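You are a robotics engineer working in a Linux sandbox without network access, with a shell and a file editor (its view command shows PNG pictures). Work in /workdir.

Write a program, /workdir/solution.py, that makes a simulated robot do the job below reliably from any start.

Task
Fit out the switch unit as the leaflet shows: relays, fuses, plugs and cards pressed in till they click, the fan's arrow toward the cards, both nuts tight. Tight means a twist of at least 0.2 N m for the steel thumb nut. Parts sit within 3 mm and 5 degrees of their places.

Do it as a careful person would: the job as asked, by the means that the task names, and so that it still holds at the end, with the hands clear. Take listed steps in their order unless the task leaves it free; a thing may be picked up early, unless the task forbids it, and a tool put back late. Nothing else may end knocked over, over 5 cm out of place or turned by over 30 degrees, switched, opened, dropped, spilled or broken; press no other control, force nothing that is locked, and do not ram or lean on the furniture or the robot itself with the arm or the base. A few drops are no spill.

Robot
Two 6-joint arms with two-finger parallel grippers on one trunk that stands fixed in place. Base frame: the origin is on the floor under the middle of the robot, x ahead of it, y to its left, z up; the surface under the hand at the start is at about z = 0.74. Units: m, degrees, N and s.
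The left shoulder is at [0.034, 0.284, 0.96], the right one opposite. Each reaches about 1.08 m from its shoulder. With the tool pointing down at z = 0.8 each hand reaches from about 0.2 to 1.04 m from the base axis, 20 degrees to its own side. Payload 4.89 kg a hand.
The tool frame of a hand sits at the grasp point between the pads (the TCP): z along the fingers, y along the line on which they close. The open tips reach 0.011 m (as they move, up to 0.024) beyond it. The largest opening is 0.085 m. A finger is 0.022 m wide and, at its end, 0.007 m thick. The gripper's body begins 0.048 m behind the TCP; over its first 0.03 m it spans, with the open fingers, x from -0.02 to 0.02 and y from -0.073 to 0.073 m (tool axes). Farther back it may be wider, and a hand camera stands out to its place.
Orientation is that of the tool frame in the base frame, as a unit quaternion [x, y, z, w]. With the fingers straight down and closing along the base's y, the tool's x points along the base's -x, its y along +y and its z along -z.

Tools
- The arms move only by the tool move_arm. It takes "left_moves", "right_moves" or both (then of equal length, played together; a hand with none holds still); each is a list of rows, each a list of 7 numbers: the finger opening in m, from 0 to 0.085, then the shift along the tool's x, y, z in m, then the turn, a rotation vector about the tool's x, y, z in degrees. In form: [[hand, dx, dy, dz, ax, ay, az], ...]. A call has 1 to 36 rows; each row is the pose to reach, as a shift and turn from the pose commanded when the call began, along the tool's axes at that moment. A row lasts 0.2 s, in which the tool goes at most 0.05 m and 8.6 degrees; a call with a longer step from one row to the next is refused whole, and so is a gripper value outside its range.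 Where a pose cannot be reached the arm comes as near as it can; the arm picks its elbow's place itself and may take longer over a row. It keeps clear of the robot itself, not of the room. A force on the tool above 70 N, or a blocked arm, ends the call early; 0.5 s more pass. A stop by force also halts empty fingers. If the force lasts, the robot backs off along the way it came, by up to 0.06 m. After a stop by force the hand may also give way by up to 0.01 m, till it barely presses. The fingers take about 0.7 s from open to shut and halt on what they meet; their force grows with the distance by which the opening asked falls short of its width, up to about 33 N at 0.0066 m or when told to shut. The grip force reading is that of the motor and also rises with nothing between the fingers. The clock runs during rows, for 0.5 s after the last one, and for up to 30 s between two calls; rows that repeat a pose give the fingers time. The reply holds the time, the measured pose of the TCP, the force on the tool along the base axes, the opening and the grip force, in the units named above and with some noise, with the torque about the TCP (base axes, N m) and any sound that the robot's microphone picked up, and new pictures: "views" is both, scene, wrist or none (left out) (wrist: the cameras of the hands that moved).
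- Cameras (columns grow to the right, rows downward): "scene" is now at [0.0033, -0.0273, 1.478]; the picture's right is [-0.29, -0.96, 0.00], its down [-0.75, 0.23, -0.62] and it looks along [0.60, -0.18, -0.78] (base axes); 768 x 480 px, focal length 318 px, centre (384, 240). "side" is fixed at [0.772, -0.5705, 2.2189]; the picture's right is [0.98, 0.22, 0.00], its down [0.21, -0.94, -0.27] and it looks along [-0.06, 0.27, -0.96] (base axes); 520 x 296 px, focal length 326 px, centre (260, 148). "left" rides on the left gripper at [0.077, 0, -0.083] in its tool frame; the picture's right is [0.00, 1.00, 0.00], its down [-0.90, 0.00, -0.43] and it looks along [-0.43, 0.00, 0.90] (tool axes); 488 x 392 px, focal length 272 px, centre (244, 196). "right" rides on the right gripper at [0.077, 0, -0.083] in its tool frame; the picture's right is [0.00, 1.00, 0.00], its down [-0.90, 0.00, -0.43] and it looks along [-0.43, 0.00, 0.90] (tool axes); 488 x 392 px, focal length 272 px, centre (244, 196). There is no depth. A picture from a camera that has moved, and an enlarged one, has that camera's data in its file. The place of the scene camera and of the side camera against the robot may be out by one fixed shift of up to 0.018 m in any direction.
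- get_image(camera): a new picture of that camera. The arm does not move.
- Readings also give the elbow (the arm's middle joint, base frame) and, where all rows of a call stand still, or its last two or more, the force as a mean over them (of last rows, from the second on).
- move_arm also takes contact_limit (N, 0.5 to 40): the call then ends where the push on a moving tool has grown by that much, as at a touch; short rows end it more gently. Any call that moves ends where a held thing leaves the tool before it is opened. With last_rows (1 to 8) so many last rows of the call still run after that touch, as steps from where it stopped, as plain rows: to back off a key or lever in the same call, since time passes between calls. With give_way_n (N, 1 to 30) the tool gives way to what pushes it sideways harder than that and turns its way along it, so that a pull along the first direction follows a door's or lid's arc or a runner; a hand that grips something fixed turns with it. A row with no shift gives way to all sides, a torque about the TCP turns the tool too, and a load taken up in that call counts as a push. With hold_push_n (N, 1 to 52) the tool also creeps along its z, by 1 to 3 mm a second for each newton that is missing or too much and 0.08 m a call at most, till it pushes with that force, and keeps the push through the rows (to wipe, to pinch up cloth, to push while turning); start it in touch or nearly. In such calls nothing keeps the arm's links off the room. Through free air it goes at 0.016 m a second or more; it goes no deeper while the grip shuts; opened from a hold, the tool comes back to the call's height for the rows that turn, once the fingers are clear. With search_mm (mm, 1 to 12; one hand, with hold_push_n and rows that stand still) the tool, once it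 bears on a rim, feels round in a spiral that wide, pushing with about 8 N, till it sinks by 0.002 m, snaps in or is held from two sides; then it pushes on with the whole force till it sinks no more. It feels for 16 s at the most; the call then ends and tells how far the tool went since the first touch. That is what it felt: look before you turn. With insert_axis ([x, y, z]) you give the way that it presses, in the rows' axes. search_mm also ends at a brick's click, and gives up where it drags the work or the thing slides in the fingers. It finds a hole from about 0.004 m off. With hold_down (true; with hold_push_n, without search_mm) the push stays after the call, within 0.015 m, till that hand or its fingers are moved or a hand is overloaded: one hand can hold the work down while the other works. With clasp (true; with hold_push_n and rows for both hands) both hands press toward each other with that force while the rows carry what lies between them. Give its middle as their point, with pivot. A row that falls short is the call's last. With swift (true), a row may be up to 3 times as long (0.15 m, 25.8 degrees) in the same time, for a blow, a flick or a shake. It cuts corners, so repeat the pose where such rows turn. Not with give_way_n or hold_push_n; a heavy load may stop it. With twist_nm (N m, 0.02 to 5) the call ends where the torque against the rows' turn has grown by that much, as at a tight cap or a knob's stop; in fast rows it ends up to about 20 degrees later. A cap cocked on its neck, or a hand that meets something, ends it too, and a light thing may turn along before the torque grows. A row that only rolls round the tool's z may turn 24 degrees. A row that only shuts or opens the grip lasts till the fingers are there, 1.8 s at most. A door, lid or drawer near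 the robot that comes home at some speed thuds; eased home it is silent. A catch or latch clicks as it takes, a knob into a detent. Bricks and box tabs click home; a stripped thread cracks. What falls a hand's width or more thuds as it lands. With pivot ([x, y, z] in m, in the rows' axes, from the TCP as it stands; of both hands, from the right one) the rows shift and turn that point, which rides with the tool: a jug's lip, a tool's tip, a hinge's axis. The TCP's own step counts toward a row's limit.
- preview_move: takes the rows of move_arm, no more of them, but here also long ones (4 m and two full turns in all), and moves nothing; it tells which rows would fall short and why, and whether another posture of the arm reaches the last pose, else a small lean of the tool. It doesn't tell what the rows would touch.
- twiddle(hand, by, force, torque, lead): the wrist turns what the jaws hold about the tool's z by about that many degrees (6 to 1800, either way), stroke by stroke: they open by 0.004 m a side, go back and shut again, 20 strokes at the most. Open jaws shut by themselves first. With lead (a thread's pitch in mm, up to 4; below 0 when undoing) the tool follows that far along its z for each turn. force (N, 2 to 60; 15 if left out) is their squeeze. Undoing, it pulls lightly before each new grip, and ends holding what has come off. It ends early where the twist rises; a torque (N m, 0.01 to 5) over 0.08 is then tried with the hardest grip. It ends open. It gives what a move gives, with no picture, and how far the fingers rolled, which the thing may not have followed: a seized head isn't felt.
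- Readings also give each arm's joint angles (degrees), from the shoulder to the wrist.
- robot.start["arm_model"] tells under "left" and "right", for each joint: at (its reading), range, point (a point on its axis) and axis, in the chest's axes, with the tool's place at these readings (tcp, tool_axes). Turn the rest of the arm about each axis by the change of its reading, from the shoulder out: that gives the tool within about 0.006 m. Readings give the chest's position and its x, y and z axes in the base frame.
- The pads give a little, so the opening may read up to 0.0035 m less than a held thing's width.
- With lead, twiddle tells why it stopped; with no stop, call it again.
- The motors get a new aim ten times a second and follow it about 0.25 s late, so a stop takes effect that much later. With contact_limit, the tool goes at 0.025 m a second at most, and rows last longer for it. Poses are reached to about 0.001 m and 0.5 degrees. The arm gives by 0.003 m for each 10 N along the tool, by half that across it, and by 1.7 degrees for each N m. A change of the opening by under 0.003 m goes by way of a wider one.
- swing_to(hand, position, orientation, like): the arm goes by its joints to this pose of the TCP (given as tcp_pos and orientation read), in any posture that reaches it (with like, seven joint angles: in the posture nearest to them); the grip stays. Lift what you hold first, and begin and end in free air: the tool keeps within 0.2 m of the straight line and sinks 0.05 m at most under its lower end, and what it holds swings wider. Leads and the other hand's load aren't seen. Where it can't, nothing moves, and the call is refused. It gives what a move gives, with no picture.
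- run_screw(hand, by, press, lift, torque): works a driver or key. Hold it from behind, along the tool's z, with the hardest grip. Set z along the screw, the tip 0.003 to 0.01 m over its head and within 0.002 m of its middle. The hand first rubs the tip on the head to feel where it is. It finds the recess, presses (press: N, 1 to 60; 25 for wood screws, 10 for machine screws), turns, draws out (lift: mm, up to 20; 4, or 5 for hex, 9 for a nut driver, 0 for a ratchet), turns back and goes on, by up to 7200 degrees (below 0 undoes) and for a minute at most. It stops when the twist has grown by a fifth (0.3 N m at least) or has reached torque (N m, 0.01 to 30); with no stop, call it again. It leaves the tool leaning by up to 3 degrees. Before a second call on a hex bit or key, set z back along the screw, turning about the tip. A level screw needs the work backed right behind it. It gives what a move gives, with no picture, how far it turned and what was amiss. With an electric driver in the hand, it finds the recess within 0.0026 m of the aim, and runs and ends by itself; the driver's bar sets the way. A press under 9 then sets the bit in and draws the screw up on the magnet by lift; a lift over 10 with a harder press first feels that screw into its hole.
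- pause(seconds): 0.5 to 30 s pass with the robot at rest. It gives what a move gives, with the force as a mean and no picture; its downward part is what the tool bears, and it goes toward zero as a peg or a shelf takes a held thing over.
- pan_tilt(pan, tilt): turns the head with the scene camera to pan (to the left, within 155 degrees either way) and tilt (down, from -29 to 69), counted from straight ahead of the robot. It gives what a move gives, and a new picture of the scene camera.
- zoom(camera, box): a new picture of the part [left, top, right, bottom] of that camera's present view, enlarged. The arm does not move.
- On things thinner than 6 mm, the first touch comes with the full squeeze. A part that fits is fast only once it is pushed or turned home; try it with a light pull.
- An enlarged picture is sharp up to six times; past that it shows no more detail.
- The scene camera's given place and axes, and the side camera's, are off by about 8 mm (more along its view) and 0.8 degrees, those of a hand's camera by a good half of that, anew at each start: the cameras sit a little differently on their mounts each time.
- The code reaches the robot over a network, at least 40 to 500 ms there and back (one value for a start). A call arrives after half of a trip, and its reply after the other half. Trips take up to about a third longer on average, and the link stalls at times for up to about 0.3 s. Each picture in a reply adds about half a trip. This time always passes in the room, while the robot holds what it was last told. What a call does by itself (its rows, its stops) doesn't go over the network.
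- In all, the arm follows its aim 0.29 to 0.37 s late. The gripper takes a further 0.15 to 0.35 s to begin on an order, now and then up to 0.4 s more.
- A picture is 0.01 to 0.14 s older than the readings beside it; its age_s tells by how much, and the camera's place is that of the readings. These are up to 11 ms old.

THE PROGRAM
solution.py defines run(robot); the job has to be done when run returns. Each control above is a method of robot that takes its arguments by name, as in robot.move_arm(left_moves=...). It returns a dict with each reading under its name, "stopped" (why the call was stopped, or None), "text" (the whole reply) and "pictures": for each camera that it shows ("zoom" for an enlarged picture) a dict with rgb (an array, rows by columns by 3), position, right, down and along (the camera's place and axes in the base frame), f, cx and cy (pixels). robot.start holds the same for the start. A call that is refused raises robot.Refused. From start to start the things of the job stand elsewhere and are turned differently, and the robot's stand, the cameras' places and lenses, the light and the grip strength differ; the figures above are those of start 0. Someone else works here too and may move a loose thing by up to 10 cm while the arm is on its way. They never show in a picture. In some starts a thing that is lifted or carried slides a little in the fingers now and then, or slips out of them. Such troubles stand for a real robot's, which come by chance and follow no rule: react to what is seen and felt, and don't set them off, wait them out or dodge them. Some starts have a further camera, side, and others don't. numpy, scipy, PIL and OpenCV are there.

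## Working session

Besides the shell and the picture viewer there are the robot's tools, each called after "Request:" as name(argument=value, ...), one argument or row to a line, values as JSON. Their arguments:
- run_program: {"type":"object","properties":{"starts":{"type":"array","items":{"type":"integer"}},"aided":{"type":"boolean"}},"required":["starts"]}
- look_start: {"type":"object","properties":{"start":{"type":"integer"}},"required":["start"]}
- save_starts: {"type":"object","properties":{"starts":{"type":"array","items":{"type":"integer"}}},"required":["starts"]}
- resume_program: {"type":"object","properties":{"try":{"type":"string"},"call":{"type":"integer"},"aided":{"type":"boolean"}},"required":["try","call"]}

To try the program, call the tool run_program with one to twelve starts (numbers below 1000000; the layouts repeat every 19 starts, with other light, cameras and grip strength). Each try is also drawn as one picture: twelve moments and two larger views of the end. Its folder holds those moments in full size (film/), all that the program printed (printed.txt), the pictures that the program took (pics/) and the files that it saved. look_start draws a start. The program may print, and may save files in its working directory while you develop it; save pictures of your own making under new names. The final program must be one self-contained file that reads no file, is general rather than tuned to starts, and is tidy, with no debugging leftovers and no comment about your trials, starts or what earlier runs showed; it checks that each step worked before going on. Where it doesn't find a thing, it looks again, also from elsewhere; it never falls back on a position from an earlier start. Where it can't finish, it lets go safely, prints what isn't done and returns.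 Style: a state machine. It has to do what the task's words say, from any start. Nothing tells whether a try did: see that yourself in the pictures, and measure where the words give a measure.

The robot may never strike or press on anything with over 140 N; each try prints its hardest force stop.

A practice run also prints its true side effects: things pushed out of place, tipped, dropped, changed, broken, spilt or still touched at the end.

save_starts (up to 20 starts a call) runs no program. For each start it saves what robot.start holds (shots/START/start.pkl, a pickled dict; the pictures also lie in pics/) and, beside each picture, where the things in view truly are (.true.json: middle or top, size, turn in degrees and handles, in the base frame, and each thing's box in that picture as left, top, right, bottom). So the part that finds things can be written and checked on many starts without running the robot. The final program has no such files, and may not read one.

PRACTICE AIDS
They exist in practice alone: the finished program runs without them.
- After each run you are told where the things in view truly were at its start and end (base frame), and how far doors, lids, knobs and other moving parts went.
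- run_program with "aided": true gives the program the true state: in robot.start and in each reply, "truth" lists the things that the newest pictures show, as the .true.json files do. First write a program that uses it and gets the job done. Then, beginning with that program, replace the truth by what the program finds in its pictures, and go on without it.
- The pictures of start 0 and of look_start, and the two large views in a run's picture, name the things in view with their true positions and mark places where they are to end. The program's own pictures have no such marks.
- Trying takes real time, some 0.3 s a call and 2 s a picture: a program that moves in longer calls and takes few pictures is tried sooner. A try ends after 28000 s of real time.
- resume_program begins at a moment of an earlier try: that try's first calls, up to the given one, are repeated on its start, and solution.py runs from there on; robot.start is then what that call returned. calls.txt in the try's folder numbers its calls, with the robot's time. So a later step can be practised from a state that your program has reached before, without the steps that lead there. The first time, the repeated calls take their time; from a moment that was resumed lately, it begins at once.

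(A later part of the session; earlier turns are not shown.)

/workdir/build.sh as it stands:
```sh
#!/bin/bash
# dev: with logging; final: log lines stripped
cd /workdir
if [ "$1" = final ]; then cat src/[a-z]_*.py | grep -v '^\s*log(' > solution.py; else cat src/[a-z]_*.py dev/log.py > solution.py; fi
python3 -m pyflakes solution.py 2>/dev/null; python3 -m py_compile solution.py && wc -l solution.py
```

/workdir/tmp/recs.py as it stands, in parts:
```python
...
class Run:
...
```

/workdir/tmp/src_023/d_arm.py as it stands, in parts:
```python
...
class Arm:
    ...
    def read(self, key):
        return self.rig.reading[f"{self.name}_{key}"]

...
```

```bash
cd /workdir && cat src/d_arm.py src/e_world.py src/f_pilot.py
```

```text
# ---------------------------------------------------------------- the arms

CAMERA_PLACE = np.array([0.077, 0, -0.083])
CAMERA_MOUNT = pose(CAMERA_PLACE) @ turn(Y, -25.5) @ turn(Z, 90)
DOWN = turn(Y, 180)
WIDE = 0.085
WRIST_RADIUS = 0.06
GIVE = np.array([0.15, 0.15, 0.3]) * MM


class Setback(Exception):
    """A step didn't turn out as it should."""


def tip_reach(opening):
    """How far the fingertips stand beyond the TCP."""
    link = 0.05715
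    return 0.024 - link + np.sqrt(link ** 2 - (opening / 2 - 0.0062) ** 2)


@functools.lru_cache(maxsize=None)
def gripper_shape(opening_mm, margin):
    half, tip, m = opening_mm / 2, tip_reach(opening_mm * MM) / MM, margin
    boxes = [(20 + m, 30 + m, (-62, -45 + m)), (20 + m, 45 + m, (-100, -62 + m)), (38 + m, 38 + m, (-200, -100 + m)),
             ((-56 - m, -30), 19 + m, (-118, -79 + m)), ((63 - m, 99 + m), 16 + m, (-113 - m, -80 + m)),
             ((38, 63), 8 + m, (-125 - m, -100 + m))]
    for s in (-1, 1):
        boxes += [(11, (s * half, s * (half + 7)), (tip - 7, tip)),
                  (11, (s * half, s * (half + 13.5)), (tip - 38, tip - 7)),
                  (15, (s * half, s * (half + 20)), (tip - 44, tip - 38)),
                  (19, (s * min(half, 20), s * (half + 31)), (tip - 62, tip - 44)),
                  (19 + m, (s * 20, s * (63 + 0.3 * half + m)), (tip - 108, tip - 62))]
    return Shape([("hand", *box) for box in boxes])


def gripper(opening, margin=3):
    """The hand at this opening, in the tool frame; all but the fingers are grown by a margin (mm)."""
    return gripper_shape(int(round(opening / MM)), margin)


class Arm:
    """One arm: its readings, its kinematics and its moves. Poses are those of the tool, in the base frame."""

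    def __init__(self, rig, name):
        self.rig, self.name = rig, name
        self.side = 1 if name == "left" else -1
        self.opening = WIDE
        self.camera_error, self.gains = np.eye(4), 1.0
        model, lens = rig.reading["arm_model"][name], rig.reading["pictures"][name]
        self.lens = lens["f"], np.array([lens["cx"], lens["cy"]]), np.array(lens["rgb"].shape[1::-1])
        points = np.array(model["point"]) + rig.reading["chest position"]
        across = np.array(model["axis"][1])
        links = points[[3, 4]] - points[[1, 3]]
        self.base = points[0]
        self.stretch = length(links - np.outer(links @ across, across)).sum()
        self.wrist = abs((points[6] - points[5]) @ model["axis"][5])
        self.offset = (points[6] - points[0]) @ across
        self.hand = (np.array(model["tcp"]) + rig.reading["chest position"] - points[5]) @ model["tool_axes"][2]

    # -- readings

    def read(self, key):
        return self.rig.reading[f"{self.name}_{key}"]

    @property
    def pose(self):
        return pose(self.read("tcp_pos"), Rotation.from_quat(self.read("orientation")).as_matrix())

    @property
    def width(self):
        return self.read("grip_width")

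    # -- kinematics

    def frame(self, position, direction):
        """The wrist's middle, the arm plane's normal and the axis of the last joint but one."""
        middle = position - direction * self.hand
        out = middle - self.base
        angle = np.arctan2(out[..., 1], out[..., 0]) - np.arcsin(np.clip(self.offset / length(out[..., :2]), -1, 1))
        normal = np.stack([-np.sin(angle), np.cos(angle), 0 * angle], -1)
        return middle, normal, unit_vector(np.cross(direction, normal))

    def roll(self, T):
        """The last joint's angle; it falls as the tool turns about its z."""
        axis = self.frame(T[..., :3, 3], T[..., :3, 2])[2]
        return np.degrees(np.arctan2(-(T[..., :3, 1] * axis).sum(-1), -(T[..., :3, 0] * axis).sum(-1)))

    def with_roll(self, position, direction, roll):
        axis = self.frame(position, direction)[2]
        return pose(position, np.stack([-axis, np.cross(axis, direction), direction], -1)) @ turn(Z, -roll)

    def reserve(self, T):
        """How much farther (m) the arm could stretch at this pose; below zero it can't take the pose."""
        middle, normal, axis = self.frame(T[..., :3, 3], T[..., :3, 2])
        stretch = length(middle - axis * self.wrist - normal * self.offset - self.base)
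        to_other_arm = length(self.wrist_points(T)[..., :2] - (0.03, -0.35 * self.side)).min(-1)
        cramped = ((np.abs(self.roll(T)) > 168) | (np.abs((T[..., :3, 2] * normal).sum(-1)) > 0.9)
                   | (stretch < 0.25) | (to_other_arm < 0.37))
        return np.where(cramped, -1.0, self.stretch - 0.012 - stretch)

    def wrist_points(self, T):
        """Points along the middle of the wrist's links."""
        middle, normal, axis = self.frame(T[..., :3, 3], T[..., :3, 2])
        corner = middle - axis * self.wrist
        return np.stack([middle + T[..., :3, 2] * 0.05, middle, corner, corner - normal * self.offset], -2)

    def effort(self, A, B):
        """About how many seconds the way from A to B takes."""
        distance, angle = gap_between(A, B)
        return np.maximum(distance / 0.22, np.maximum(angle, np.abs(self.roll(A) - self.roll(B))) / 60)

    def between(self, A, B, step=0.045, swing=8.3):
        """Poses from A to B in steps of so many m and degrees, on a way that keeps the last joint off its stops."""
        roll_a, roll_b = self.roll(A), self.roll(B)
        count = max(1, int(np.ceil(gap_between(A, B)[0] / step)))
        while True:
            share = np.linspace(0, 1, count + 1)[:, None]
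            way = self.with_roll(A[:3, 3] + share * (B[:3, 3] - A[:3, 3]),
                                 unit_vector(A[:3, 2] + share * (B[:3, 2] - A[:3, 2])),
                                 roll_a + share[:, 0] * (roll_b - roll_a))
            widest = gap_between(way[:-1], way[1:])[1].max()
            if widest <= swing or count > 400:
                return list(way[1:])
            count = max(count + 1, int(count * widest / swing))

    # -- moves

    def play(self, way, opening=None, **options):
        """Go through the poses, one per row, counted from the present pose."""
        if opening is not None:
            self.opening = float(np.clip(opening, 0, WIDE))
        origin = self.pose
        for first in range(0, len(way), 36):
            steps = inverse(origin) @ np.array(way[first:first + 36])
            rows = np.column_stack([np.full(len(steps), self.opening), steps[:, :3, 3], rotation_vector(steps)])
            reply = self.rig.call("move_arm", **{self.name + "_moves": rows.tolist()}, **options)
            origin = way[first + len(steps) - 1]
            if reply["stopped"]:
                break
        return reply

    def move(self, *targets, opening=None, step=0.045, swift=False, **options):
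        """Go straight from target to target, with a short rest at each."""
        way = [self.pose]
        for target in targets:
            way += self.between(way[-1], target, step, 19 if swift else 8.3) + [target]
        return self.play(way[1:], opening, **options, **({"swift": True} if swift else {}))

    def settle(self, target, within=0.6 * MM, tries=2):
        """Take out what is left between the measured pose and the target."""
        for _ in range(tries):
            distance, angle = gap_between(self.pose, target)
            if distance < within and angle < 0.4:
                return
            self.move(target)

    def feel(self, target, limit, step=0.005):
        """Go toward the target till the push has grown by `limit` N."""
        return self.play(self.between(self.pose, target, step), contact_limit=limit)

    def relax(self):
        """Give way to the force on the tool."""
        T = self.pose
        return self.move(T @ pose(self.read("force") @ T[:3, :3] * GIVE))

    def search(self, force, within_mm):
        """Feel round for the way in, and push straight down into it."""
        return self.play([self.pose] * 5, hold_push_n=force, search_mm=within_mm, insert_axis=(-self.pose[2, :3]).tolist())

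    def spin(self, degrees, pivot, push):
        """Roll about the tool's z through a point of the tool frame, pushing lightly."""
        rows = [[self.opening, 0, 0, 0, 0, 0, angle] for angle in np.linspace(0, degrees, 11)[1:].tolist()]
        return self.rig.call("move_arm", **{self.name + "_moves": rows}, pivot=pivot.tolist(), hold_push_n=push)

    def set_fingers(self, opening):
        return self.play([self.pose] * 2, opening)

    # -- pictures

    def view(self, picture):
        """The picture as a view whose camera stands where the tool's reading puts it."""
        axes = np.stack([picture["right"], picture["down"], picture["along"]], 1)
        position = self.pose[:3, 3] + axes @ CAMERA_MOUNT[:3, :3].T @ CAMERA_PLACE
        view = View({**picture, "position": position}, self.camera_error, self.gains)
        view.tool = view.stated @ inverse(CAMERA_MOUNT)
        view.hidden_by = [(gripper(self.width, 0), view.tool)]
        return view

    def picture(self, point=None, field=None):
        """The hand camera's whole view, or `field` metres of it around a point."""
        if point is None:
            return self.view(self.rig.call("get_image", camera=self.name)["pictures"][self.name])
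        f, centre, size = self.lens
        local = apply(inverse(self.pose @ CAMERA_MOUNT @ self.camera_error), point)
        depth = max(local[2], 0.03)
        half = size / 2 * np.clip(field * f / depth / size[1], 1 / 6, 0.99)
        middle = np.clip(centre + f * local[:2] / depth, half, size - half)
        box = [*(middle - half).tolist(), *(middle + half).tolist()]
        return self.view(self.rig.call("zoom", camera=self.name, box=box)["pictures"]["zoom"])


class Rig:
    """The robot, with its latest readings."""

    def __init__(self, robot):
        self.robot, self.reading, self.clicks = robot, robot.start, 0
        self.left, self.right = self.arms = Arm(self, "left"), Arm(self, "right")

    def call(self, control, **arguments):
        try:
            reply = getattr(self.robot, control)(**arguments)
        except self.robot.Refused as refusal:
            raise Setback(str(refusal)) from refusal
        self.clicks += any(sound in str(reply.get("heard")) for sound in ("snap", "click"))
        if "left_tcp_pos" in reply:
            self.reading = reply
        return reply


# ---------------------------------------------------------------- what is known of the bench

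class Piece:
    """One part: its pose (None while it is missing or in a hand) and the place it has been fitted in."""

    def __init__(self, kind):
        self.kind, self.pose, self.merit, self.place, self.held = kind, None, 0.0, None, False
        self.last_seen = None

    @property
    def heart(self):
        return apply(self.pose, self.kind.heart)

    @property
    def middle(self):
        return apply(self.pose, self.kind.shape.middle)

    def lose(self, near):
        self.pose, self.merit, self.place, self.held, self.last_seen = None, 0.0, None, False, near

    @property
    def loose(self):
        return self.pose is not None and self.place is None

    @property
    def missing(self):
        return self.pose is None and not self.held


class World:
    def __init__(self, unit):
        self.unit = unit
        self.leaflet = shift(0.09, 0.135)
        self.tray, self.rack = Piece(KIT_TRAY), Piece(RACK)
        self.parts = [Piece(step.kind) for step in LEAFLET_STEPS]
        self.pieces = [self.tray, self.rack, *self.parts]
        self.decoys = collections.defaultdict(list)

    @property
    def bench(self):
        return self.unit @ shift(z=-BOARD_HEIGHT)

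    @property
    def level(self):
        return self.unit[2, 3] - BOARD_HEIGHT

    @property
    def stand(self):
        return LEAFLET, self.bench @ self.leaflet @ LEAFLET_LEAN

    def on_bench(self, points):
        """Which points are over the bench and not under the leaflet."""
        x, y, _ = np.moveaxis(apply(inverse(self.bench), points), -1, 0)
        across, behind, _ = np.moveaxis(apply(inverse(self.bench @ self.leaflet), points), -1, 0)
        under = (np.abs(across) < LEAFLET.hi[0, 0]) & (behind > 0)
        return (x > BENCH_X[0]) & (x < BENCH_X[1]) & (y > BENCH_Y[0]) & (y < BENCH_Y[1]) & ~under

    def at_rack(self, piece):
        """Is the piece in the rack, on it, or right beside it?"""
        foot = piece.middle * (1, 1, 0) + Z * self.level
        return self.rack.loose and Obstacles([(RACK.shape, self.rack.pose)]).nearest(foot) < 0.022

    def things(self, without=None):
        """All that stands on the bench, each as (shape, pose)."""
        known = [piece for piece in self.pieces if piece is not without and piece.pose is not None]
        return [(UNIT, self.unit), self.stand] + [(piece.kind.shape, piece.pose) for piece in known]

    def obstacles(self, without=None, sunk=0.0):
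        return Obstacles([(BENCH, shift(z=-sunk) @ self.bench), *self.things(without)])


# ---------------------------------------------------------------- moving about

TRAVEL_GAP = 0.02
CLUTTER_HEIGHT = 0.05
LOOKS = np.concatenate([turn(Z, side) @ turn(Y, tilt) @ turn(Z, np.arange(0, 360, 30.0)) @ DOWN
                        for tilt in (0, 14, 28, 40) for side in range(0, 360 if tilt else 1, 45)])


def room(arm, poses, obstacles, opening, enough, load=None):
    """The least gap that the hand, the wrist and a load, given as (shape, pose in the hand), leave at each pose."""
    gaps = np.minimum(obstacles.clearance(gripper(opening), poses, enough),
                      obstacles.nearest(arm.wrist_points(poses)).min(-1) - WRIST_RADIUS)
    return gaps if load is None else np.minimum(gaps, obstacles.clearance(load[0], poses @ load[1], enough))


class Pilot:
    """Takes one hand at a time about the bench, clear of what is known; the other waits aside."""

    def __init__(self, rig, world):
        self.rig, self.world, self.active = rig, world, None

    @staticmethod
    def parking(arm):
        return arm.with_roll(np.array([0.36, 0.62 * arm.side, 1.12]), -Z, 0.0)

    def park(self):
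        if self.active is not None:
            self.travel(self.active, self.parking(self.active), WIDE)
            self.active = None

    def route(self, arm, target, opening, load):
        """Corners of the lowest way up, across and down to the target that keeps clear of everything."""
        start = arm.pose
        ends = np.array([start, target])
        layers = self.world.obstacles(), Obstacles([(BENCH, shift(z=CLUTTER_HEIGHT) @ self.world.bench)])

        def gaps(poses):
            return np.array([room(arm, poses, obstacles, opening, TRAVEL_GAP, load) for obstacles in layers])

        tight = gaps(ends).T[..., None] - 1.5 * MM

        def raised(T, height):
            T = shift(z=height - T[2, 3]) @ T
            while arm.reserve(T) < 0.005 and length(T[:2, 3] - arm.base[:2]) > 0.5:
                T = arm.with_roll(T[:3, 3] + 0.01 * unit_vector((arm.base - T[:3, 3]) * (1, 1, 0)), T[:3, 2], arm.roll(T))
            return T

        best, best_gap = None, -np.inf
        for height in np.arange(ends[:, 2, 3].min(), 1.25, 0.03):
            corners = [raised(T, height) for T in ends if height > T[2, 3] + 0.01] + [target]
            way = np.array([T for A, B in zip([start] + corners, corners) for T in arm.between(A, B, 0.015, 6)])
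            wanted = np.full(len(way), TRAVEL_GAP - 1.5 * MM)
            for end, gap in zip(ends, tight):
                away = length(way[:, :2, 3] - end[:2, 3]) + 0.1 * np.radians(gap_between(way, end)[1])
                wanted = np.minimum(wanted, gap + 0.4 * away)
            gap = min((gaps(way) - wanted).min(), arm.reserve(way).clip(-0.022).min() + 0.011)
            if gap >= 0:
                return corners
            if gap > best_gap:
                best, best_gap = corners, gap
        if best_gap < -0.012:
            raise Setback("no free way for the hand")
        return best

    def travel(self, arm, target, opening=None, load=None):
        if arm is not self.active:
            self.park()
            self.active = arm
        widest = arm.width if load else max(arm.width, opening or 0)
        reply = arm.move(*self.route(arm, target, widest, load), opening=opening, swift=load is None)
        if reply["stopped"]:
            raise Setback(reply["stopped"])
        if length(arm.read("force")) > 10:
            raise Setback("the hand has met something")
        if gap_between(arm.pose, target)[0] > 0.025:
            raise Setback("the arm fell short")

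    def look(self, point, distance, wish=None, arms=None, without=None):
        """Bring a hand camera to face the point from above; wish(arm, tools, cameras) adds to each pose's cost."""
        cameras = LOOKS @ CAMERA_MOUNT
        cameras = np.concatenate([pose(point - cameras[:, :3, 2] * distance * far, cameras[:, :3, :3])
                                  for far in (1, 1.3, 1.7)])
        tools = cameras @ inverse(CAMERA_MOUNT)
        hidden = first_hits(point, cameras[:, :3, 3] - point, self.world.things(without))[0] < 1
        basic = 3 * (length(cameras[:, :3, 3] - point) / distance - 1) + (lean(cameras) / 22) ** 2 + 6 * hidden
        choices = []
        for arm in arms or self.rig.arms:
            usable = np.flatnonzero((arm.reserve(tools) > 0.01) & (lean(cameras) < 55)
                                    & (tools[:, 2, 3] > self.world.level + 0.13))
            cost = basic + arm.effort(arm.pose, tools) + 2 * (arm is not self.active)
            cost = cost + (wish(arm, tools, cameras) if wish else 0)
            usable = usable[np.argsort(cost[usable])][:120]
            usable = usable[room(arm, tools[usable], self.world.obstacles(), WIDE, 0.03) >= 0.025] if len(usable) else []
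            choices += [(cost[i], arm, tools[i]) for i in usable[:1]]
        if not choices:
            raise Setback("no place to look from")
        _, arm, tool = min(choices, key=lambda choice: choice[0])
        self.travel(arm, tool, WIDE)
        return arm
```

```bash
cd /workdir && awk -F'[][]' '($2>=100 && $2<=112) || ($2>=134 && $2<=144)' runs/023_start8/log.txt | grep -v "found\|shown" | cut -c1-260; cat dev/drop.py; cat dev/skip3.py
```

```text
[101]   hover q0.60 p0.77 d[-0.5 0.1 -0.0]
[105]   gripped w 26.3 F[0.8, 0.0, -0.1] held-plan [0.0 0.0 1.0]
[106] SETBACK the nut has slipped out
[106] RECOVER left nut nut t=208.4 cpu=45 mem=329
[107]   ! move_arm stopped in row 2 (left hand): the held thing left the tool; the commanded pose is now the measured one
[108] SEARCH left nut nut t=210.8 cpu=45 mem=329
[112] INSPECT left nut nut t=213.6 cpu=46 mem=329
[135]   hover q0.52 p1.06 d[-0.2 0.1 -0.0]
[138]   gripped w 26.1 F[-0.2, -1.3, 0.8] held-plan [ 0.0 -0.0 -0.6]
[139] SETBACK the nut has slipped out
[139] RECOVER left nut nut t=262.6 cpu=49 mem=329
[140]   ! move_arm stopped in row 2 (right hand): the held thing left the tool; the commanded pose is now the measured one
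[141] INSPECT left nut nut t=265.0 cpu=49 mem=329

# dev only: let go of parts in mid-carry, to practise recovery
_rng = np.random.default_rng(_SEED); _dropped = collections.Counter(); _carry = Hold.carry
def _carry2(self, T):
    if self.plan.rest is None and any(w in self.kind.name for w in _KINDS) and _dropped[self.piece] < _TIMES and _rng.random() < _CHANCE:
        arm = self.arm; corners = self.pilot.route(arm, T @ inverse(self.held), arm.width, (self.kind.shape, self.held))
        way = [arm.pose]
        for c in corners: way += arm.between(way[-1], c) + [c]
        way = way[1:]
        if len(way) > 5:
            k = int(_rng.integers(0, min(len(way), 34) - 3)); way = way[:k + 3]
            steps = inverse(arm.pose) @ np.array(way)
            rows = np.column_stack([np.where(np.arange(len(way)) < k, 0, self.plan.width + 0.006), steps[:, :3, 3], rotation_vector(steps)])
            _dropped[self.piece] += 1
            arm.rig.call('move_arm', **{arm.name + '_moves': rows.tolist()})
            _say('DROPPED', self.kind.name, _mm(apply(inverse(self.world.bench), apply(self.pose, self.kind.heart))))
            arm.set_fingers(0)
            raise Setback(f"the {self.kind.name} has slipped out")
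    _carry(self, T)
Hold.carry = _carry2

_run2 = run
def run(robot):
    undone = Job.undone
    Job.undone = lambda self: [p for p in undone(self) if p.name in [LEAFLET_STEPS[i].name for i in _ONLY]]
    Job.review = Job.finish
    _run2(robot)
```

```bash
cd /workdir && export OMP_NUM_THREADS=1 OPENBLAS_NUM_THREADS=1; cat tmp/recs.py | head -80; python3 - <<'E'
exec(open('tmp/recs.py').read())
r=Run('023_start8')
for n in (104,105,106,107,137,138,139,140):
    c=r.calls[n]
    print(n, type(c), [k for k in c] if isinstance(c,dict) else len(c))
    break
E
```

```text
import pickle,glob,sys,os
for _f in sorted(glob.glob('/workdir/src/[a-z]_*.py')): exec(open(_f).read())
class _R:
    def __init__(s,start): s.start=start
def load(run):
    d=f'/workdir/runs/{run}'
    if not os.path.isdir(d): d=glob.glob(d+'*')[0]
    L=pickle.load(open(d+'/rec.pkl','rb'))
    for n,k,r in L:
        for p in r.get('pictures',{}).values(): p['rgb']=cv2.imdecode(p['rgb'],1)
    return L
def view_of(L,i,E=None,cal=None):
    rig=Rig(_R(L[0][2]))
    for n,k,r in L[:i+1]:
        if 'left_tcp_pos' in r: rig.reading=r
    n,k,r=L[i]; cam=k.get('camera','scene'); p=r['pictures'].get('zoom',r['pictures'].get(cam))
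    if cam in('left','right'):
        a=getattr(rig,cam)
        if E is not None: a.camera_error=E
        if cal is not None: a.camera_error,a.gains=cal[cam]
        return a.view(p)
    return View(p)
def draw(view,shape,T,things=(),im=None):
    im=view.rgb[:,:,::-1].copy() if im is None else im; e=Edges(view,shape,T,0.001,things)
    if len(e.index):
        m,w=e.pull(np.zeros(len(e.index)),0.0003)
        for p,ww in zip(e.start,w): cv2.circle(im,tuple(np.round(p*16).astype(int)),12,(0,255,0) if ww>0.5 else (255,0,255),-1,cv2.LINE_AA,4)
    return im
def sheet(ims,cols,out='/workdir/tmp/a.png',sc=1):
    H=max(i.shape[0] for i in ims); W=max(i.shape[1] for i in ims)
    ims=[np.pad(i,((0,H-i.shape[0]),(0,W-i.shape[1]),(0,0))) for i in ims]
    while len(ims)%cols: ims.append(ims[0]*0)
    cv2.imwrite(out,cv2.resize(np.vstack([np.hstack(ims[i:i+cols]) for i in range(0,len(ims),cols)]),None,fx=sc,fy=sc,interpolation=cv2.INTER_AREA))
class Replay:
    Refused=type('Refused',(Exception,),{})
    def __init__(s,L): s.L=L; s.start=L[0][2]; s.i=0
    def __getattr__(s,name):
        def f(**k):
            s.i+=1; n,kk,r=s.L[s.i]; assert n==name,(s.i,n,name); return r
        return f
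def survey_of(run):
    L=load(run); C=pickle.load(open(glob.glob(f'/workdir/runs/{run}/cal.pkl')[0],'rb'))
    idx=[i for i,(n,k,r) in enumerate(L) if n=='get_image' and k['camera']!='scene']
    idx=[i for i in idx if L[i+1 if i+1<len(L) else i-1][0]!='get_image']
    return L,C,[view_of(L,i,cal=C['cal']) for i in idx]
def truth_of(L):
    T={}
    for n,k,r in L:
        tr=r.get('truth') or []
        if isinstance(tr,dict): tr=[t for v in tr.values() for t in (v['things'] if isinstance(v,dict) else v)]
        for t in tr: T[(t['name'],tuple(np.round(t['centre'],2)))]=t
    return list(T.values())
def outline(im,view,shape,T,col,f=lambda u:u):
    for c in shape.corners:
        if apply(inverse(view.pose)@T,c)[:,2].min()<0.02: continue
        u=f(view.project(apply(T,c)))
        for i in range(8):
            for b in (1,2,4):
                if not i&b: cv2.line(im,tuple((u[i]*16).astype(int)),tuple((u[i|b]*16).astype(int)),col,1,cv2.LINE_AA,4)
def crop(view,point,field,things=(),n=200):
    u=view.project(point); h=field/2*view.f/apply(inverse(view.pose),point)[2]; k=n/2/h
    im=cv2.warpAffine(view.rgb[:,:,::-1],np.array([[k,0,n/2-k*u[0]],[0,k,n/2-k*u[1]]]),(n,n),flags=cv2.INTER_CUBIC)
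    for shape,T in things:
        if length(apply(T,shape.middle)-point)<field*0.7: outline(im,view,shape,T,(255,0,255),lambda p:(p-u)*k+n/2)
    return im

def world_of(L,C):
    head=[view_of(L,i) for i,(n,k,r) in enumerate(L[:6]) if n=='get_image' and k['camera']=='scene'][0]
    U=find_board(head,0.7702); U2,q=fit_pose(UNIT,[head],U,(15,15,15,0.7,0.7,1),(0.008,0.005,0.003))
    head.pose=C['unit']@inverse(U2)@head.pose; W=World(C['unit']); locate_leaflet(W,head); return W
def error_of(kind,T,truth):
    c=apply(T,kind.shape.middle); t=min(truth,key=lambda t:length(c-t['centre'])); e=(c-t['centre'])*1000
    if length(e)>25: return None
    tilt=angle_of(T[2,2]); dy=wrap((heading(T)-t['yaw'])*(2 if kind is FILTER else len(kind.twins[:2])))/len(kind.twins[:2])
    return t['name'],e,tilt-t['tilt'],dy if t['tilt']<5 else 0,t['tilt']
def log(*a): pass

# ---- new format
class Run:
    def __init__(s,run):
104 <class 'tuple'> 3
```

```bash
cd /workdir && export OMP_NUM_THREADS=1 OPENBLAS_NUM_THREADS=1; sed -n 80,140p tmp/recs.py; python3 - <<'E'
exec(open('tmp/recs.py').read())
r=Run('023_start8')
for n in (105,106,107,138,139,140):
    name,k,rep=r.calls[n]
    a='left' if 'left_moves' in k else 'right'
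    print(n,name,a,len(k.get(a+'_moves',[])),rep.get(a+'_grip_width'),rep.get(a+'_grasp_force'),rep.get(a+'_tcp_pos'),rep.get('stopped'),rep.get('heard'))
E
```

```text
    def __init__(s,run):
        d=f'/workdir/runs/{run}'; s.calls=[]; s.logs=[]
        with open(d+'/rec.pks','rb') as f:
            while True:
                try: e=pickle.load(f)
                except (EOFError,pickle.UnpicklingError): break
                (s.logs if e[0]=='log' else s.calls).append(e)
        s.start=s.reply(0)
    def reply(s,n):
        r=dict(s.calls[n][2]); r['pictures']={c:{**p,'rgb':cv2.imdecode(p['rgb'],1)} for c,p in r.get('pictures',{}).items()}; return r
    def state(s,n): return [e[2] for e in s.logs if e[2]['n']<=n][-1]
    def rig(s,n):
        rig=Rig(_R(s.start))
        for _,k,r in s.calls[:n+1]:
            if 'left_tcp_pos' in r: rig.reading=r
        st=[e[2] for e in s.logs if e[2]['n']<=max(n,30)][-1]
        for a in rig.arms: a.camera_error,a.gains=st['cal'][a.name]
        return rig
    def view(s,n):
        cam=s.calls[n][1].get('camera','scene'); r=s.reply(n); p=r['pictures'].get('zoom',r['pictures'].get(cam))
        return getattr(s.rig(n),cam).view(p) if cam in('left','right') else View(p)
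    def world(s,n,st=None):
        st=st or s.state(n); W=World(st['unit']); W.leaflet=st['leaflet']
        for p,T,pl in zip(W.pieces,st['poses'],st['placed']):
            p.pose=T; p.merit=0.5; p.place=next((q for q in LEAFLET_STEPS if q.name==pl),None)
        return W
    def truth(s,n):
        return [r['truth'] for _,k,r in s.calls[:n+1] if r.get('truth')][-1]
    def pics(s,a=0,b=10**6): return [i for i,(n,k,r) in enumerate(s.calls) if a<=i<=b and i and r.get('pictures')]
    def show(s,n,held=None,kind=None):
        v=s.view(n); im=v.rgb[:,:,::-1].copy(); W=s.world(n)
        for shape,T in W.things()[2:]: outline(im,v,shape,T,(255,0,255))
        cv2.putText(im,str(n),(4,16),0,0.6,(0,0,255),2); return im
World.piece_of=lambda self,kind: next(piece for piece in self.pieces if piece.kind is kind)
105 move_arm left 2 0.0263 28.9 [0.3681, -0.0725, 0.7698] None None
106 move_arm left 4 0.0 15.3 [0.368, -0.0712, 0.8201] None None
107 move_arm left 2 0.0 23.4 [0.3681, -0.0712, 0.8201] stopped in row 2 (left hand): the held thing left the tool; the commanded pose is now the measured one None
138 move_arm right 2 0.0261 28.9 [0.4737, -0.206, 0.7643] None None
139 move_arm right 4 0.0001 22.5 [0.4732, -0.2067, 0.8147] None None
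140 move_arm right 2 0.0001 22.6 [0.4732, -0.2067, 0.8146] stopped in row 2 (right hand): the held thing left the tool; the commanded pose is now the measured one None
```

```bash
cd /workdir && awk -F'[][]' '($2>=60 && $2<=106) || ($2>=112 && $2<=175)' runs/023_start8/log.txt | grep -i "plan\|gripped\|setback\|SET_DOWN\|DROP" | cut -c1-220; cat src/j_planner.py
```

```text
[63]   plan nut 2.4 left lean 0 w 26+16 skew 0 
[70]   gripped w 26.6 F[-0.1, 0.4, 0.4] held-plan [-0.9 0.0 0.2]
[74] DROPPED [ 20.0 -340.0 134.8]
[75] SETBACK slipped
[82]   plan nut 2.7 right lean 0 w 26+16 skew 0 REGRIP
[88]   gripped w 26.9 F[0.6, 0.5, 0.7] held-plan [-0.1 0.0 0.8]
[98]   plan nut 0.7 left lean 0 w 26+16 skew 0 
[105]   gripped w 26.3 F[0.8, 0.0, -0.1] held-plan [0.0 0.0 1.0]
[106] SETBACK the nut has slipped out
[116]   plan nut 11.3 left lean 60 w 26+16 skew 60 REGRIP
[122]   gripped w 26.5 F[-0.4, -0.2, 1.3] held-plan [-0.0 0.0 -0.5]
[132]   plan nut 5.5 right lean 60 w 26+16 skew 0 REGRIP
[138]   gripped w 26.1 F[-0.2, -1.3, 0.8] held-plan [ 0.0 -0.0 -0.6]
[139] SETBACK the nut has slipped out
[145]   plan nut 11.2 right lean 60 w 26+16 skew 20 REGRIP
[151]   gripped w 26.4 F[0.1, -0.2, 0.0] held-plan [-0.1 0.0 0.3]
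[161]   plan nut 5.3 right lean 60 w 26+16 skew 0 REGRIP
[166]   gripped w 26.8 F[0.1, 0.1, -0.7] held-plan [ 0.2 0.0 -0.5]


# ---------------------------------------------------------------- choosing a grip

STEEPEST = 61
HOVER = 0.05
REGRIP_COST = 2.0

# Ways to hold a kind: the tool's poses in the part's frame, the widths between the pads, how poor each hold is.
Grips = collections.namedtuple("Grips", "poses widths flaws")
# What to do with a piece: the tool's pose as it grips, the piece's pose in the hand then, the widths of
# piece and opening, and how it is to rest on the bench afterwards (None: it goes to its place).
Plan = collections.namedtuple("Plan", "cost piece arm tool held width opening rest", defaults=[None] * 6)


@functools.lru_cache(maxsize=None)
def grips_of(kind):
    rows = []
    for axis, lo, hi in kind.faces[:3]:
        width, middle, sides = (hi - lo)[axis], (lo + hi) / 2, np.delete(hi - lo, axis)
        face = np.insert(plan_grid(np.eye(4), (-0.475, 0.5), (-0.475, 0.5), 0.05).reshape(-1, 3)[:, :2] * sides, axis, 0, 1)
        across = pose(middle, np.roll(np.eye(3), axis - 1, 0))
        for frame in across @ turn(Y, np.arange(0, 360, 15.0)):
            x, _, z = (face @ frame[:3, :3]).T
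            depths = z.max() + 2 * MM - np.cumsum(np.linspace(1, 4, 14)) * max(0.7 * MM, np.ptp(z) / 45)
            for aside, depth in itertools.product(np.array([0, -4, 4, -8, 8, -11, 11]) * MM, depths):
                covered = (np.abs(x - aside) < 0.011) & (z < depth) & (z > depth - 0.034)
                area = covered.mean() * sides.prod() / MM ** 2
                if area > 20:
                    off = face[covered].mean(0) * (1, 1, 0.25)
                    flaw = 60 / area + length(off) / 0.005 + abs(aside) / 0.03
                    tool = frame @ shift(aside, 0, depth - tip_reach(width))
                    rows += [(T, width, flaw) for T in (tool, tool @ turn(Z, 180))]
    grips = Grips(*map(np.array, zip(*rows)))
    keep = grips.flaws < 3.5
    for width in np.unique(grips.widths):
        some = grips.widths == width
        keep[some] &= Obstacles([(kind.shape, np.eye(4))]).clearance(gripper(width + 4 * MM), grips.poses[some], 0.002) > MM
    return Grips(*(column[keep] for column in grips))


def steady_rests(kind, level):
    return (shift(z=level) @ kind.rests[:kind.steady, None] @ kind.twins[:4]).reshape(-1, 4, 4)


def way_out(tools):
    """The steepest direction in which open fingers leave what they held."""
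    closing = tools[..., :3, 1]
    return unit_vector(Z - closing * closing[..., 2:])


def headroom(tools, width):
    """The height of the hand's lowest point."""
    corners = gripper(width).points
    return (tools[..., 2, :3] @ corners.T).min(-1) + tools[..., 2, 3]


def tight_cost(gap):
    """The cost of passing something at this gap."""
    return np.where(gap > 0.3 * MM, 5 * ramp(gap, 6 * MM, 0) ** 2, np.inf)


class Planner:
    """Finds the hand and the grip that take a piece to its place, or to a better rest on the bench."""

    def __init__(self, pilot):
        self.pilot, self.world, self.arms = pilot, pilot.world, pilot.rig.arms
        self.failures = []

    def open_costs(self, grips, T):
        """Per grip: its cost for a part at this pose, with nothing near but the bench."""
        tools = T @ grips.poses
        low = np.zeros(len(tools))
        for width in np.unique(grips.widths):
            low[grips.widths == width] = headroom(tools[grips.widths == width], width) - self.world.level
        usable = (lean(tools) < STEEPEST) & (low > 1.2 * MM) & (np.abs(tools[:, 2, 1]) < 0.8)
        return np.where(usable, (lean(tools) / 50) ** 2 + ramp(low, 3 * MM, MM) + 3 * np.abs(tools[:, 2, 1]), np.inf)

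    def costs_at(self, grips, T, costs, obstacles, plays):
        """Add what is near and each arm's reach to the costs; also gives the best of the plays (m) for each grip."""
        tools = T @ grips.poses
        reach = np.array([self.reach_costs(arm, tools, obstacles, np.isfinite(costs)) for arm in self.arms])
        crowding, leaflet = np.full((len(plays), len(tools)), np.inf), Obstacles([self.world.stand])
        for height in (0.06, 0.11, 0.16):
            some = np.flatnonzero(np.isfinite(reach).any(0))
            reach[:, some] += tight_cost(leaflet.clearance(gripper(WIDE), shift(z=height) @ tools[some], 0.012) / 2)
        for width, (row, play) in itertools.product(np.unique(grips.widths), enumerate(plays)):
            some = np.flatnonzero(np.isfinite(reach).any(0) & (grips.widths == width) & (width + play < WIDE))
            gaps = np.full(len(some), 6 * MM)
            for opening, away in ((width, 0), (width + play, 0), (width + play, 0.015), (width + play, 0.04)):
                poses = pose(way_out(tools[some]) * away) @ tools[some]
                gaps = np.minimum(gaps, obstacles.clearance(gripper(opening), poses, 6 * MM))
                some, gaps = some[gaps > 0], gaps[gaps > 0]
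            crowding[row, some] = tight_cost(gaps) + 0.5 * (max(plays) - play) / np.ptp(plays)
        return costs + reach + crowding.min(0), np.array(plays)[crowding.argmin(0)]

    def reach_costs(self, arm, tools, obstacles, wanted):
        costs, tools = np.full(len(tools), np.inf), tools[wanted]
        reserve = np.minimum(arm.reserve(tools), arm.reserve(shift(z=0.08) @ tools))
        wrist = obstacles.nearest(arm.wrist_points(tools)).min(-1) - WRIST_RADIUS
        cost = 2 * ramp(reserve, 0.05, 0) + (arm.roll(tools) / 200) ** 2 + 0.5 * ramp(tools[:, 1, 3] * arm.side, 0, -0.3)
        for other, failed in self.failures:
            distance, angle = np.minimum(gap_between(tools, failed), gap_between(tools, failed @ turn(Z, 180)))
            cost = cost + (3 if other is arm else 2) * (distance < 0.04) * ramp(angle, 45, 15)
        costs[wanted] = np.where((reserve > 0) & (wrist > 0.004), cost, np.inf)
        return costs

    def seat_costs(self, place, grips):
        """Per twin pose, arm and grip: the cost of fitting the part. Also the plays that let it go."""
        rows = []
        for seat in self.world.unit @ place.seat @ place.kind.twins[:4]:
            leans = lean(seat @ grips.poses)
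            limit = STEEPEST if place.clicks else 31 if place.kind is not NUT else 8
            swings = np.abs(grips.poses[:, 0, 1]) * (place.kind in CARDS)
            costs = np.where(leans < limit, (leans / 28) ** 2 + 3 * swings, np.inf)
            rows.append(self.costs_at(grips, seat, costs, self.world.obstacles(), (3 * MM, 7 * MM)))
        return np.array([row[0] for row in rows]), np.array([row[1] for row in rows])

    def rest_costs(self, kind, seating):
        """Per steady rest and grip: the cost of putting the part down so, and of all that then follows."""
        grips = grips_of(kind)
        rests = steady_rests(kind, self.world.level)
        lying = np.array([self.open_costs(grips, T) for T in rests])
        onward = np.full(lying.shape, np.inf)
        for _ in range(3):
            rest_of_way = (grips.flaws + lying + np.minimum(seating, onward.min(0))).min(1)
            onward = lying + REGRIP_COST + rest_of_way[:, None]
        return rests, onward

    def plan(self, piece, place=None):
        """The cheapest way to get the piece to its place or, without one, out of the way.

        In a tight spot the fingers may come at it askew, and turn it as they close.
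        """
        grips, obstacles = grips_of(piece.kind), self.world.obstacles(piece, 5 * MM)
        seating = self.seat_costs(place, grips)[0].min(0) if place else np.zeros((2, 1))
        rests, onward = self.rest_costs(piece.kind, seating.min(0))
        best, heart = Plan(np.inf, piece), piece.heart
        for angle in range(0, 180, 20) if piece.kind is NUT else (0, 15, -15, 30, -30, 42, -42):
            skew = 0 if piece.kind is NUT else angle
            if skew and (best.cost < onward.min() + 3 + abs(skew) / 10 or piece.kind is BAR):
                break
            T = pose(heart) @ turn(Z, skew) @ pose(-heart) @ piece.pose @ turn(Z, angle - skew)
            after = np.minimum(seating + (0 if place and not skew else np.inf), onward.min(0))
            costs = grips.flaws + self.open_costs(grips, T) + np.where(np.isfinite(after).any(0), 0, np.inf)
            swept = 0.022 * np.sin(np.radians(abs(skew))) + 0.028 * (np.cos(np.radians(skew)) - 1)
            costs, plays = self.costs_at(grips, T, costs, obstacles, swept + np.array([5, 9, 16]) * MM)
            costs = costs + after + abs(skew) / 12 + [[0.2 * (arm is not self.pilot.active)] for arm in self.arms]
            side, i = np.unravel_index(costs.argmin(), costs.shape)
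            if costs[side, i] < best.cost:
                rest = None if after[side, i] < onward[:, i].min() else rests[onward[:, i].argmin()]
                best = Plan(costs[side, i], piece, self.arms[side], T @ grips.poses[i], inverse(grips.poses[i]),
                            grips.widths[i], grips.widths[i] + plays[i], rest)
        return best

    def plan_among(self, piece, place):
        """The plan for the piece or, if that is much easier, for a neighbour that is in its way."""
        best = self.plan(piece, place)
        cost = best.cost
        for other in [other for other in self.world.parts if other.loose and other is not piece]:
            gap = Obstacles([(other.kind.shape, other.pose)]).nearest(piece.heart)
            if cost > 11 and gap < piece.kind.shape.radius + 0.03:
                kept, other.pose = other.pose, None
                freed = self.plan(piece, place).cost
                other.pose = kept
                aside = self.plan(other) if freed < cost - 2 else Plan(np.inf, other)
                if freed + aside.cost / 3 < cost:
                    best, cost = aside, freed + aside.cost / 3
        return best

    def fitting(self, plan, place, held):
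        """The part's pose in its place that suits the hand best, and the opening that lets it go there."""
        costs, plays = self.seat_costs(place, Grips(inverse(held)[None], np.array([plan.width]), np.zeros(1)))
        costs = costs[:, self.arms.index(plan.arm), 0]
        if not np.isfinite(costs).any():
            return None, None
        return self.world.unit @ place.seat @ place.kind.twins[costs.argmin()], plan.width + plays[costs.argmin(), 0]

    def resting(self, plan, held):
        """The part's planned rest on the bench, or the handiest; tipped from that as far as the hand needs."""
        kind, level = plan.piece.kind, self.world.level
        rests = steady_rests(kind, level) if plan.rest is None else [plan.rest]
        tool = min(rests @ inverse(held), key=lean)
        for share in np.linspace(0, 1, 16):
            T = nudge([0, 0, 0, *np.radians(share * rotation_vector(levelled(-tool[:3, 2])))]) @ tool
            lowest = apply(T @ held, kind.shape.points)[:, 2].min()
            if lean(T) < STEEPEST + 2 and headroom(T, plan.width) > lowest - MM:
                break
        x, y, _ = apply(T @ held, kind.shape.middle)
        return shift(-x, -y, level - min(lowest, headroom(T, plan.width))) @ T @ held

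    def free_spot(self, plan, held, place):
        """Where on the bench to put the part down, with room all round and in reach of both hands."""
        world, kind, arm = self.world, plan.piece.kind, plan.arm
        obstacles, wanted = world.obstacles(sunk=0.5), np.array([0.48, 0.3 * world.unit[1, 3], world.level])
        rest = self.resting(plan, held)
        points = plan_grid(world.bench, (-0.4, 0.45), (-0.34, -0.1), 0.03).reshape(-1, 3)
        free = obstacles.nearest(points) - kind.shape.radius
        costs = 6 * ramp(free, 0.09, 0.01) + length(points - wanted) / 0.15
        points, costs = points[np.argsort(costs)[:12]], np.sort(costs)[:12]
        spots = (pose(points * (1, 1, 0))[:, None] @ turn(Z, np.arange(0, 360, 30.0)) @ rest).reshape(-1, 4, 4)
        tools = spots @ inverse(held)
        costs = np.repeat(costs, 12) + arm.effort(arm.pose, tools) / 10
        costs = self.costs_at(Grips(tools, np.full(len(tools), plan.width), None), np.eye(4), costs, obstacles, (0.01, 0.016))[0]
        costs = costs[self.arms.index(arm)] + tight_cost(obstacles.clearance(kind.shape, spots, 6 * MM))
        if place is not None:
            grips = grips_of(kind)
            seating = self.seat_costs(place, grips)[0].min(0)
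            then = grips.flaws + self.open_costs(grips, rest) + seating
            for side, i in [np.unravel_index(then.argmin(), then.shape)] * int(np.isfinite(then).any()):
                tools = spots @ grips.poses[i]
                costs += np.minimum(self.reach_costs(self.arms[side], tools, obstacles, np.isfinite(costs))
                                    + tight_cost(obstacles.clearance(gripper(0.05), tools, 0.02) - 0.014), 6)
        if not np.isfinite(costs).any():
            raise Setback("no free spot on the bench")
        return spots[costs.argmin()]

    def pressing(self, piece):
        """The hand, and its pose, whose shut fingertips rest best on top of a fitted part."""
        starts = np.array([(0, 0, 0.2), (0, 4 * MM, 0.2)])
        tops = starts - [Z * piece.kind.shape.cast(start, -Z[None])[0] for start in starts]
        turns = np.concatenate([turn(Z, np.arange(0, 360, 90.0)) @ turn(axis, tilt) @ DOWN
                                for axis, tilt in ((X, 0), (X, 15), (X, -15), (Y, 15), (Y, -15))])
        poses = (pose(tops)[:, None] @ turns @ shift(z=-tip_reach(0))).reshape(-1, 4, 4)
        costs = self.costs_at(Grips(poses, np.zeros(len(poses)), None), shift(z=4 * MM) @ piece.pose,
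                              lean(poses) / 10, self.world.obstacles(), (0, MM))[0]
        costs = costs + [[arm is not self.pilot.active] for arm in self.arms]
        if not np.isfinite(costs).any():
            raise Setback("no way to press the part")
        side, i = np.unravel_index(costs.argmin(), costs.shape)
        return self.arms[side], piece.pose @ poses[i]
```

```bash
cd /workdir && ./build.sh && cat >> solution.py <<'E'
_KINDS=['relay','fuse','plug','card','filter','fan','bar']; _TIMES=1; _CHANCE=0.4; _SEED=None
E
cat dev/drop.py >> solution.py; python3 -m py_compile solution.py; cat dev/log.py | head -70
```

```text
2471 solution.py

import pickle as _pk, time as _tm, resource as _rs, traceback as _tb
_job_run = run
_D = {'n': 0, 'truth': [], 'job': None, 'last': {}}
_LOG = open('log.txt', 'w', buffering=1); _REC = open('rec.pks', 'wb')
def _pack(r):
    r = dict(r); r['pictures'] = {c: {**p, 'rgb': cv2.imencode('.png', np.asarray(p['rgb']))[1]} for c, p in r.get('pictures', {}).items()}
    return r
def _dump(*e): _pk.dump(e, _REC); _REC.flush()
class _Rec:
    def __init__(s, robot):
        s._r = robot; s.start = robot.start; s.Refused = robot.Refused; _dump('start', {}, _pack(robot.start))
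    def __getattr__(s, name):
        def f(**k):
            r = getattr(s._r, name)(**k); _D['n'] += 1; _dump(name, k, _pack(r))
            if r.get('truth'): _D['truth'] = r['truth']
            if 'left_tcp_pos' in r:
                _D['last'] = r
                notes = [f"{a}: {str(b)[:110]}" for a, b in r.items() if 'reach' in a or a == 'heard' or a == 'stops so far' and b != _D.get('stops')]
                _D['stops'] = r.get('stops so far')
                if r.get('stopped') and not any(w in r['stopped'] for w in ('as much as was asked', 'sank and bears')): notes.append(r['stopped'][:130])
                if notes: _say('  !', name, '; '.join(notes))
            return r
        return f
def _say(*a): print(f"[{_D['n']}]", *a, file=_LOG)
def _mm(v): return np.array2string(np.asarray(v) * 1000, precision=1, suppress_small=True, floatmode='fixed').replace('  ', ' ')
def _six(T, c=np.zeros(3)): return _mm(apply(T, c) - c) + np.array2string(rotation_vector(T), precision=1, suppress_small=True, floatmode='fixed').replace('  ', ' ')
def _err(kind, T, R=np.eye(3)):
    if T is None or not _D['truth'] or kind is NUT: return ''
    c = apply(T, kind.shape.middle); t = min(_D['truth'], key=lambda t: length(c - t['centre']))
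    if length(c - t['centre']) > 0.02: return 'E?'
    return f"E{_mm(R.T @ (c - t['centre']))} tilt {angle_of(T[2, 2]):.0f}/{t['tilt']} yaw {heading(T):.0f}/{t['yaw']:.0f}"
def _world(job):
    W = job.world
    return dict(unit=W.unit, leaflet=W.leaflet, poses=[p.pose for p in W.pieces], placed=[p.place and p.place.name for p in W.pieces],
                cal={a.name: (a.camera_error, a.gains) for a in job.rig.arms})
def log(tag, *a):
    try: _log(tag, *a)
    except Exception: _say('log failed', tag, _tb.format_exc()[-300:])
def _log(tag, *a):
    job, last = _D['job'], _D['last']
    if tag == 'state':
        job = _D['job'] = a[0]; name = a[1].__name__
        if name in ('inspect', 'search', 'tighten', 'recover', 'review', 'finish', 'survey', 'press'):
            _say(name.upper(), job.place and job.place.name, job.piece and job.piece.kind.name, f"t={job.rig.reading['time_s']} cpu={_tm.process_time():.0f} mem={_rs.getrusage(0).ru_maxrss // 1000}")
        if job.world: _dump('log', 'state', dict(n=_D['n'], state=name, piece=job.piece and job.world.pieces.index(job.piece), place=job.place and job.place.name, **_world(job)))
    elif tag == 'setback': _say('SETBACK', a[0])
    elif tag == 'surveyed': _say('unit', _mm(job.world.unit[:3, 3]), f'{heading(job.world.unit):.2f}', 'missing', [p.kind.name for p in job.world.pieces if p.missing])
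    elif tag == 'inspect':
        p, m = a
        _say('  seen', m.kind and f"{m.kind.name} p{m.purity:.2f} q{m.quality:.2f} off {m.kind.off_rest(m.pose):.0f} at {_mm(apply(inverse(job.world.bench), apply(m.pose, m.kind.heart)))} {_err(m.kind, m.pose)}")
    elif tag == 'plan':
        p = job.plan
        _say('  plan', p.piece.kind.name, p.arm and f"{p.cost:.1f} {p.arm.name} lean {lean(p.tool):.0f} w {p.width * 1000:.0f}+{(p.opening - p.width) * 1000:.0f} skew {gap_between(p.tool @ p.held, p.piece.pose)[1]:.0f} {'' if p.rest is None else 'REGRIP'}")
    elif tag == 'hover':
        p, T, q, pur = a; c = p.kind.shape.middle
        _say(f'  hover q{q:.2f} p{pur:.2f} d{_mm(apply(T, c) - apply(p.pose, c))}')
    elif tag == 'gripped': _say(f"  gripped w {a[0].arm.width * 1000:.1f} F{a[0].arm.read('force')} held-plan {_mm((a[0].held - a[0].plan.held)[:3, 3])}")
    elif tag == 'held': _D['slid'] = a[1] is not a[0][0]; _D['sameq'] = a[0][1]
    elif tag == 'measure':
        h, held, q = a; tool = h.arm.pose; c = apply(h.held, h.kind.shape.middle)
        _say(f"  measure {f'SLID (same q{_D['sameq']:.2f}) ' if _D.get('slid') else ''}q{q:.2f} {_six(held @ inverse(h.held), c)} now {_err(h.kind, tool @ held, tool[:3, :3])}")
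        _dump('log', 'measure', dict(n=_D['n'], piece=job.world.pieces.index(h.piece), held=h.held, width=h.plan.width, **_world(job)))
    elif tag in ('lined up', 'lowered', 'pushed', 'relaxed', 'searched', 'pressed', 'spun', 'pulled', 'pecked'):
        h, seat = a; _say(f"  {tag} {_six(inverse(seat) @ h.pose)} F{h.arm.read('force')} w {h.arm.width * 1000:.1f} t={last['time_s']}")
    elif tag == 'twiddled': _say('  twiddled', _mm(apply(inverse(job.world.unit), a[0].pose[:3, 3])), a[1].get('fingers rolled'), f"t={last['time_s']}")
    elif tag in ('touched', 'tip pressed'): _say(f"  {tag} {_mm((a[0].pose - a[1])[:3, 3])} F{a[0].read('force')}")
    elif tag == 'standing':
        p, off, T, q, views = a
        _say(f"  standing n{len(views)} {_mm(off)} a{gap_between(T, p.pose)[1]:.1f} q{q:.2f} {_err(p.kind, p.pose)}")
```

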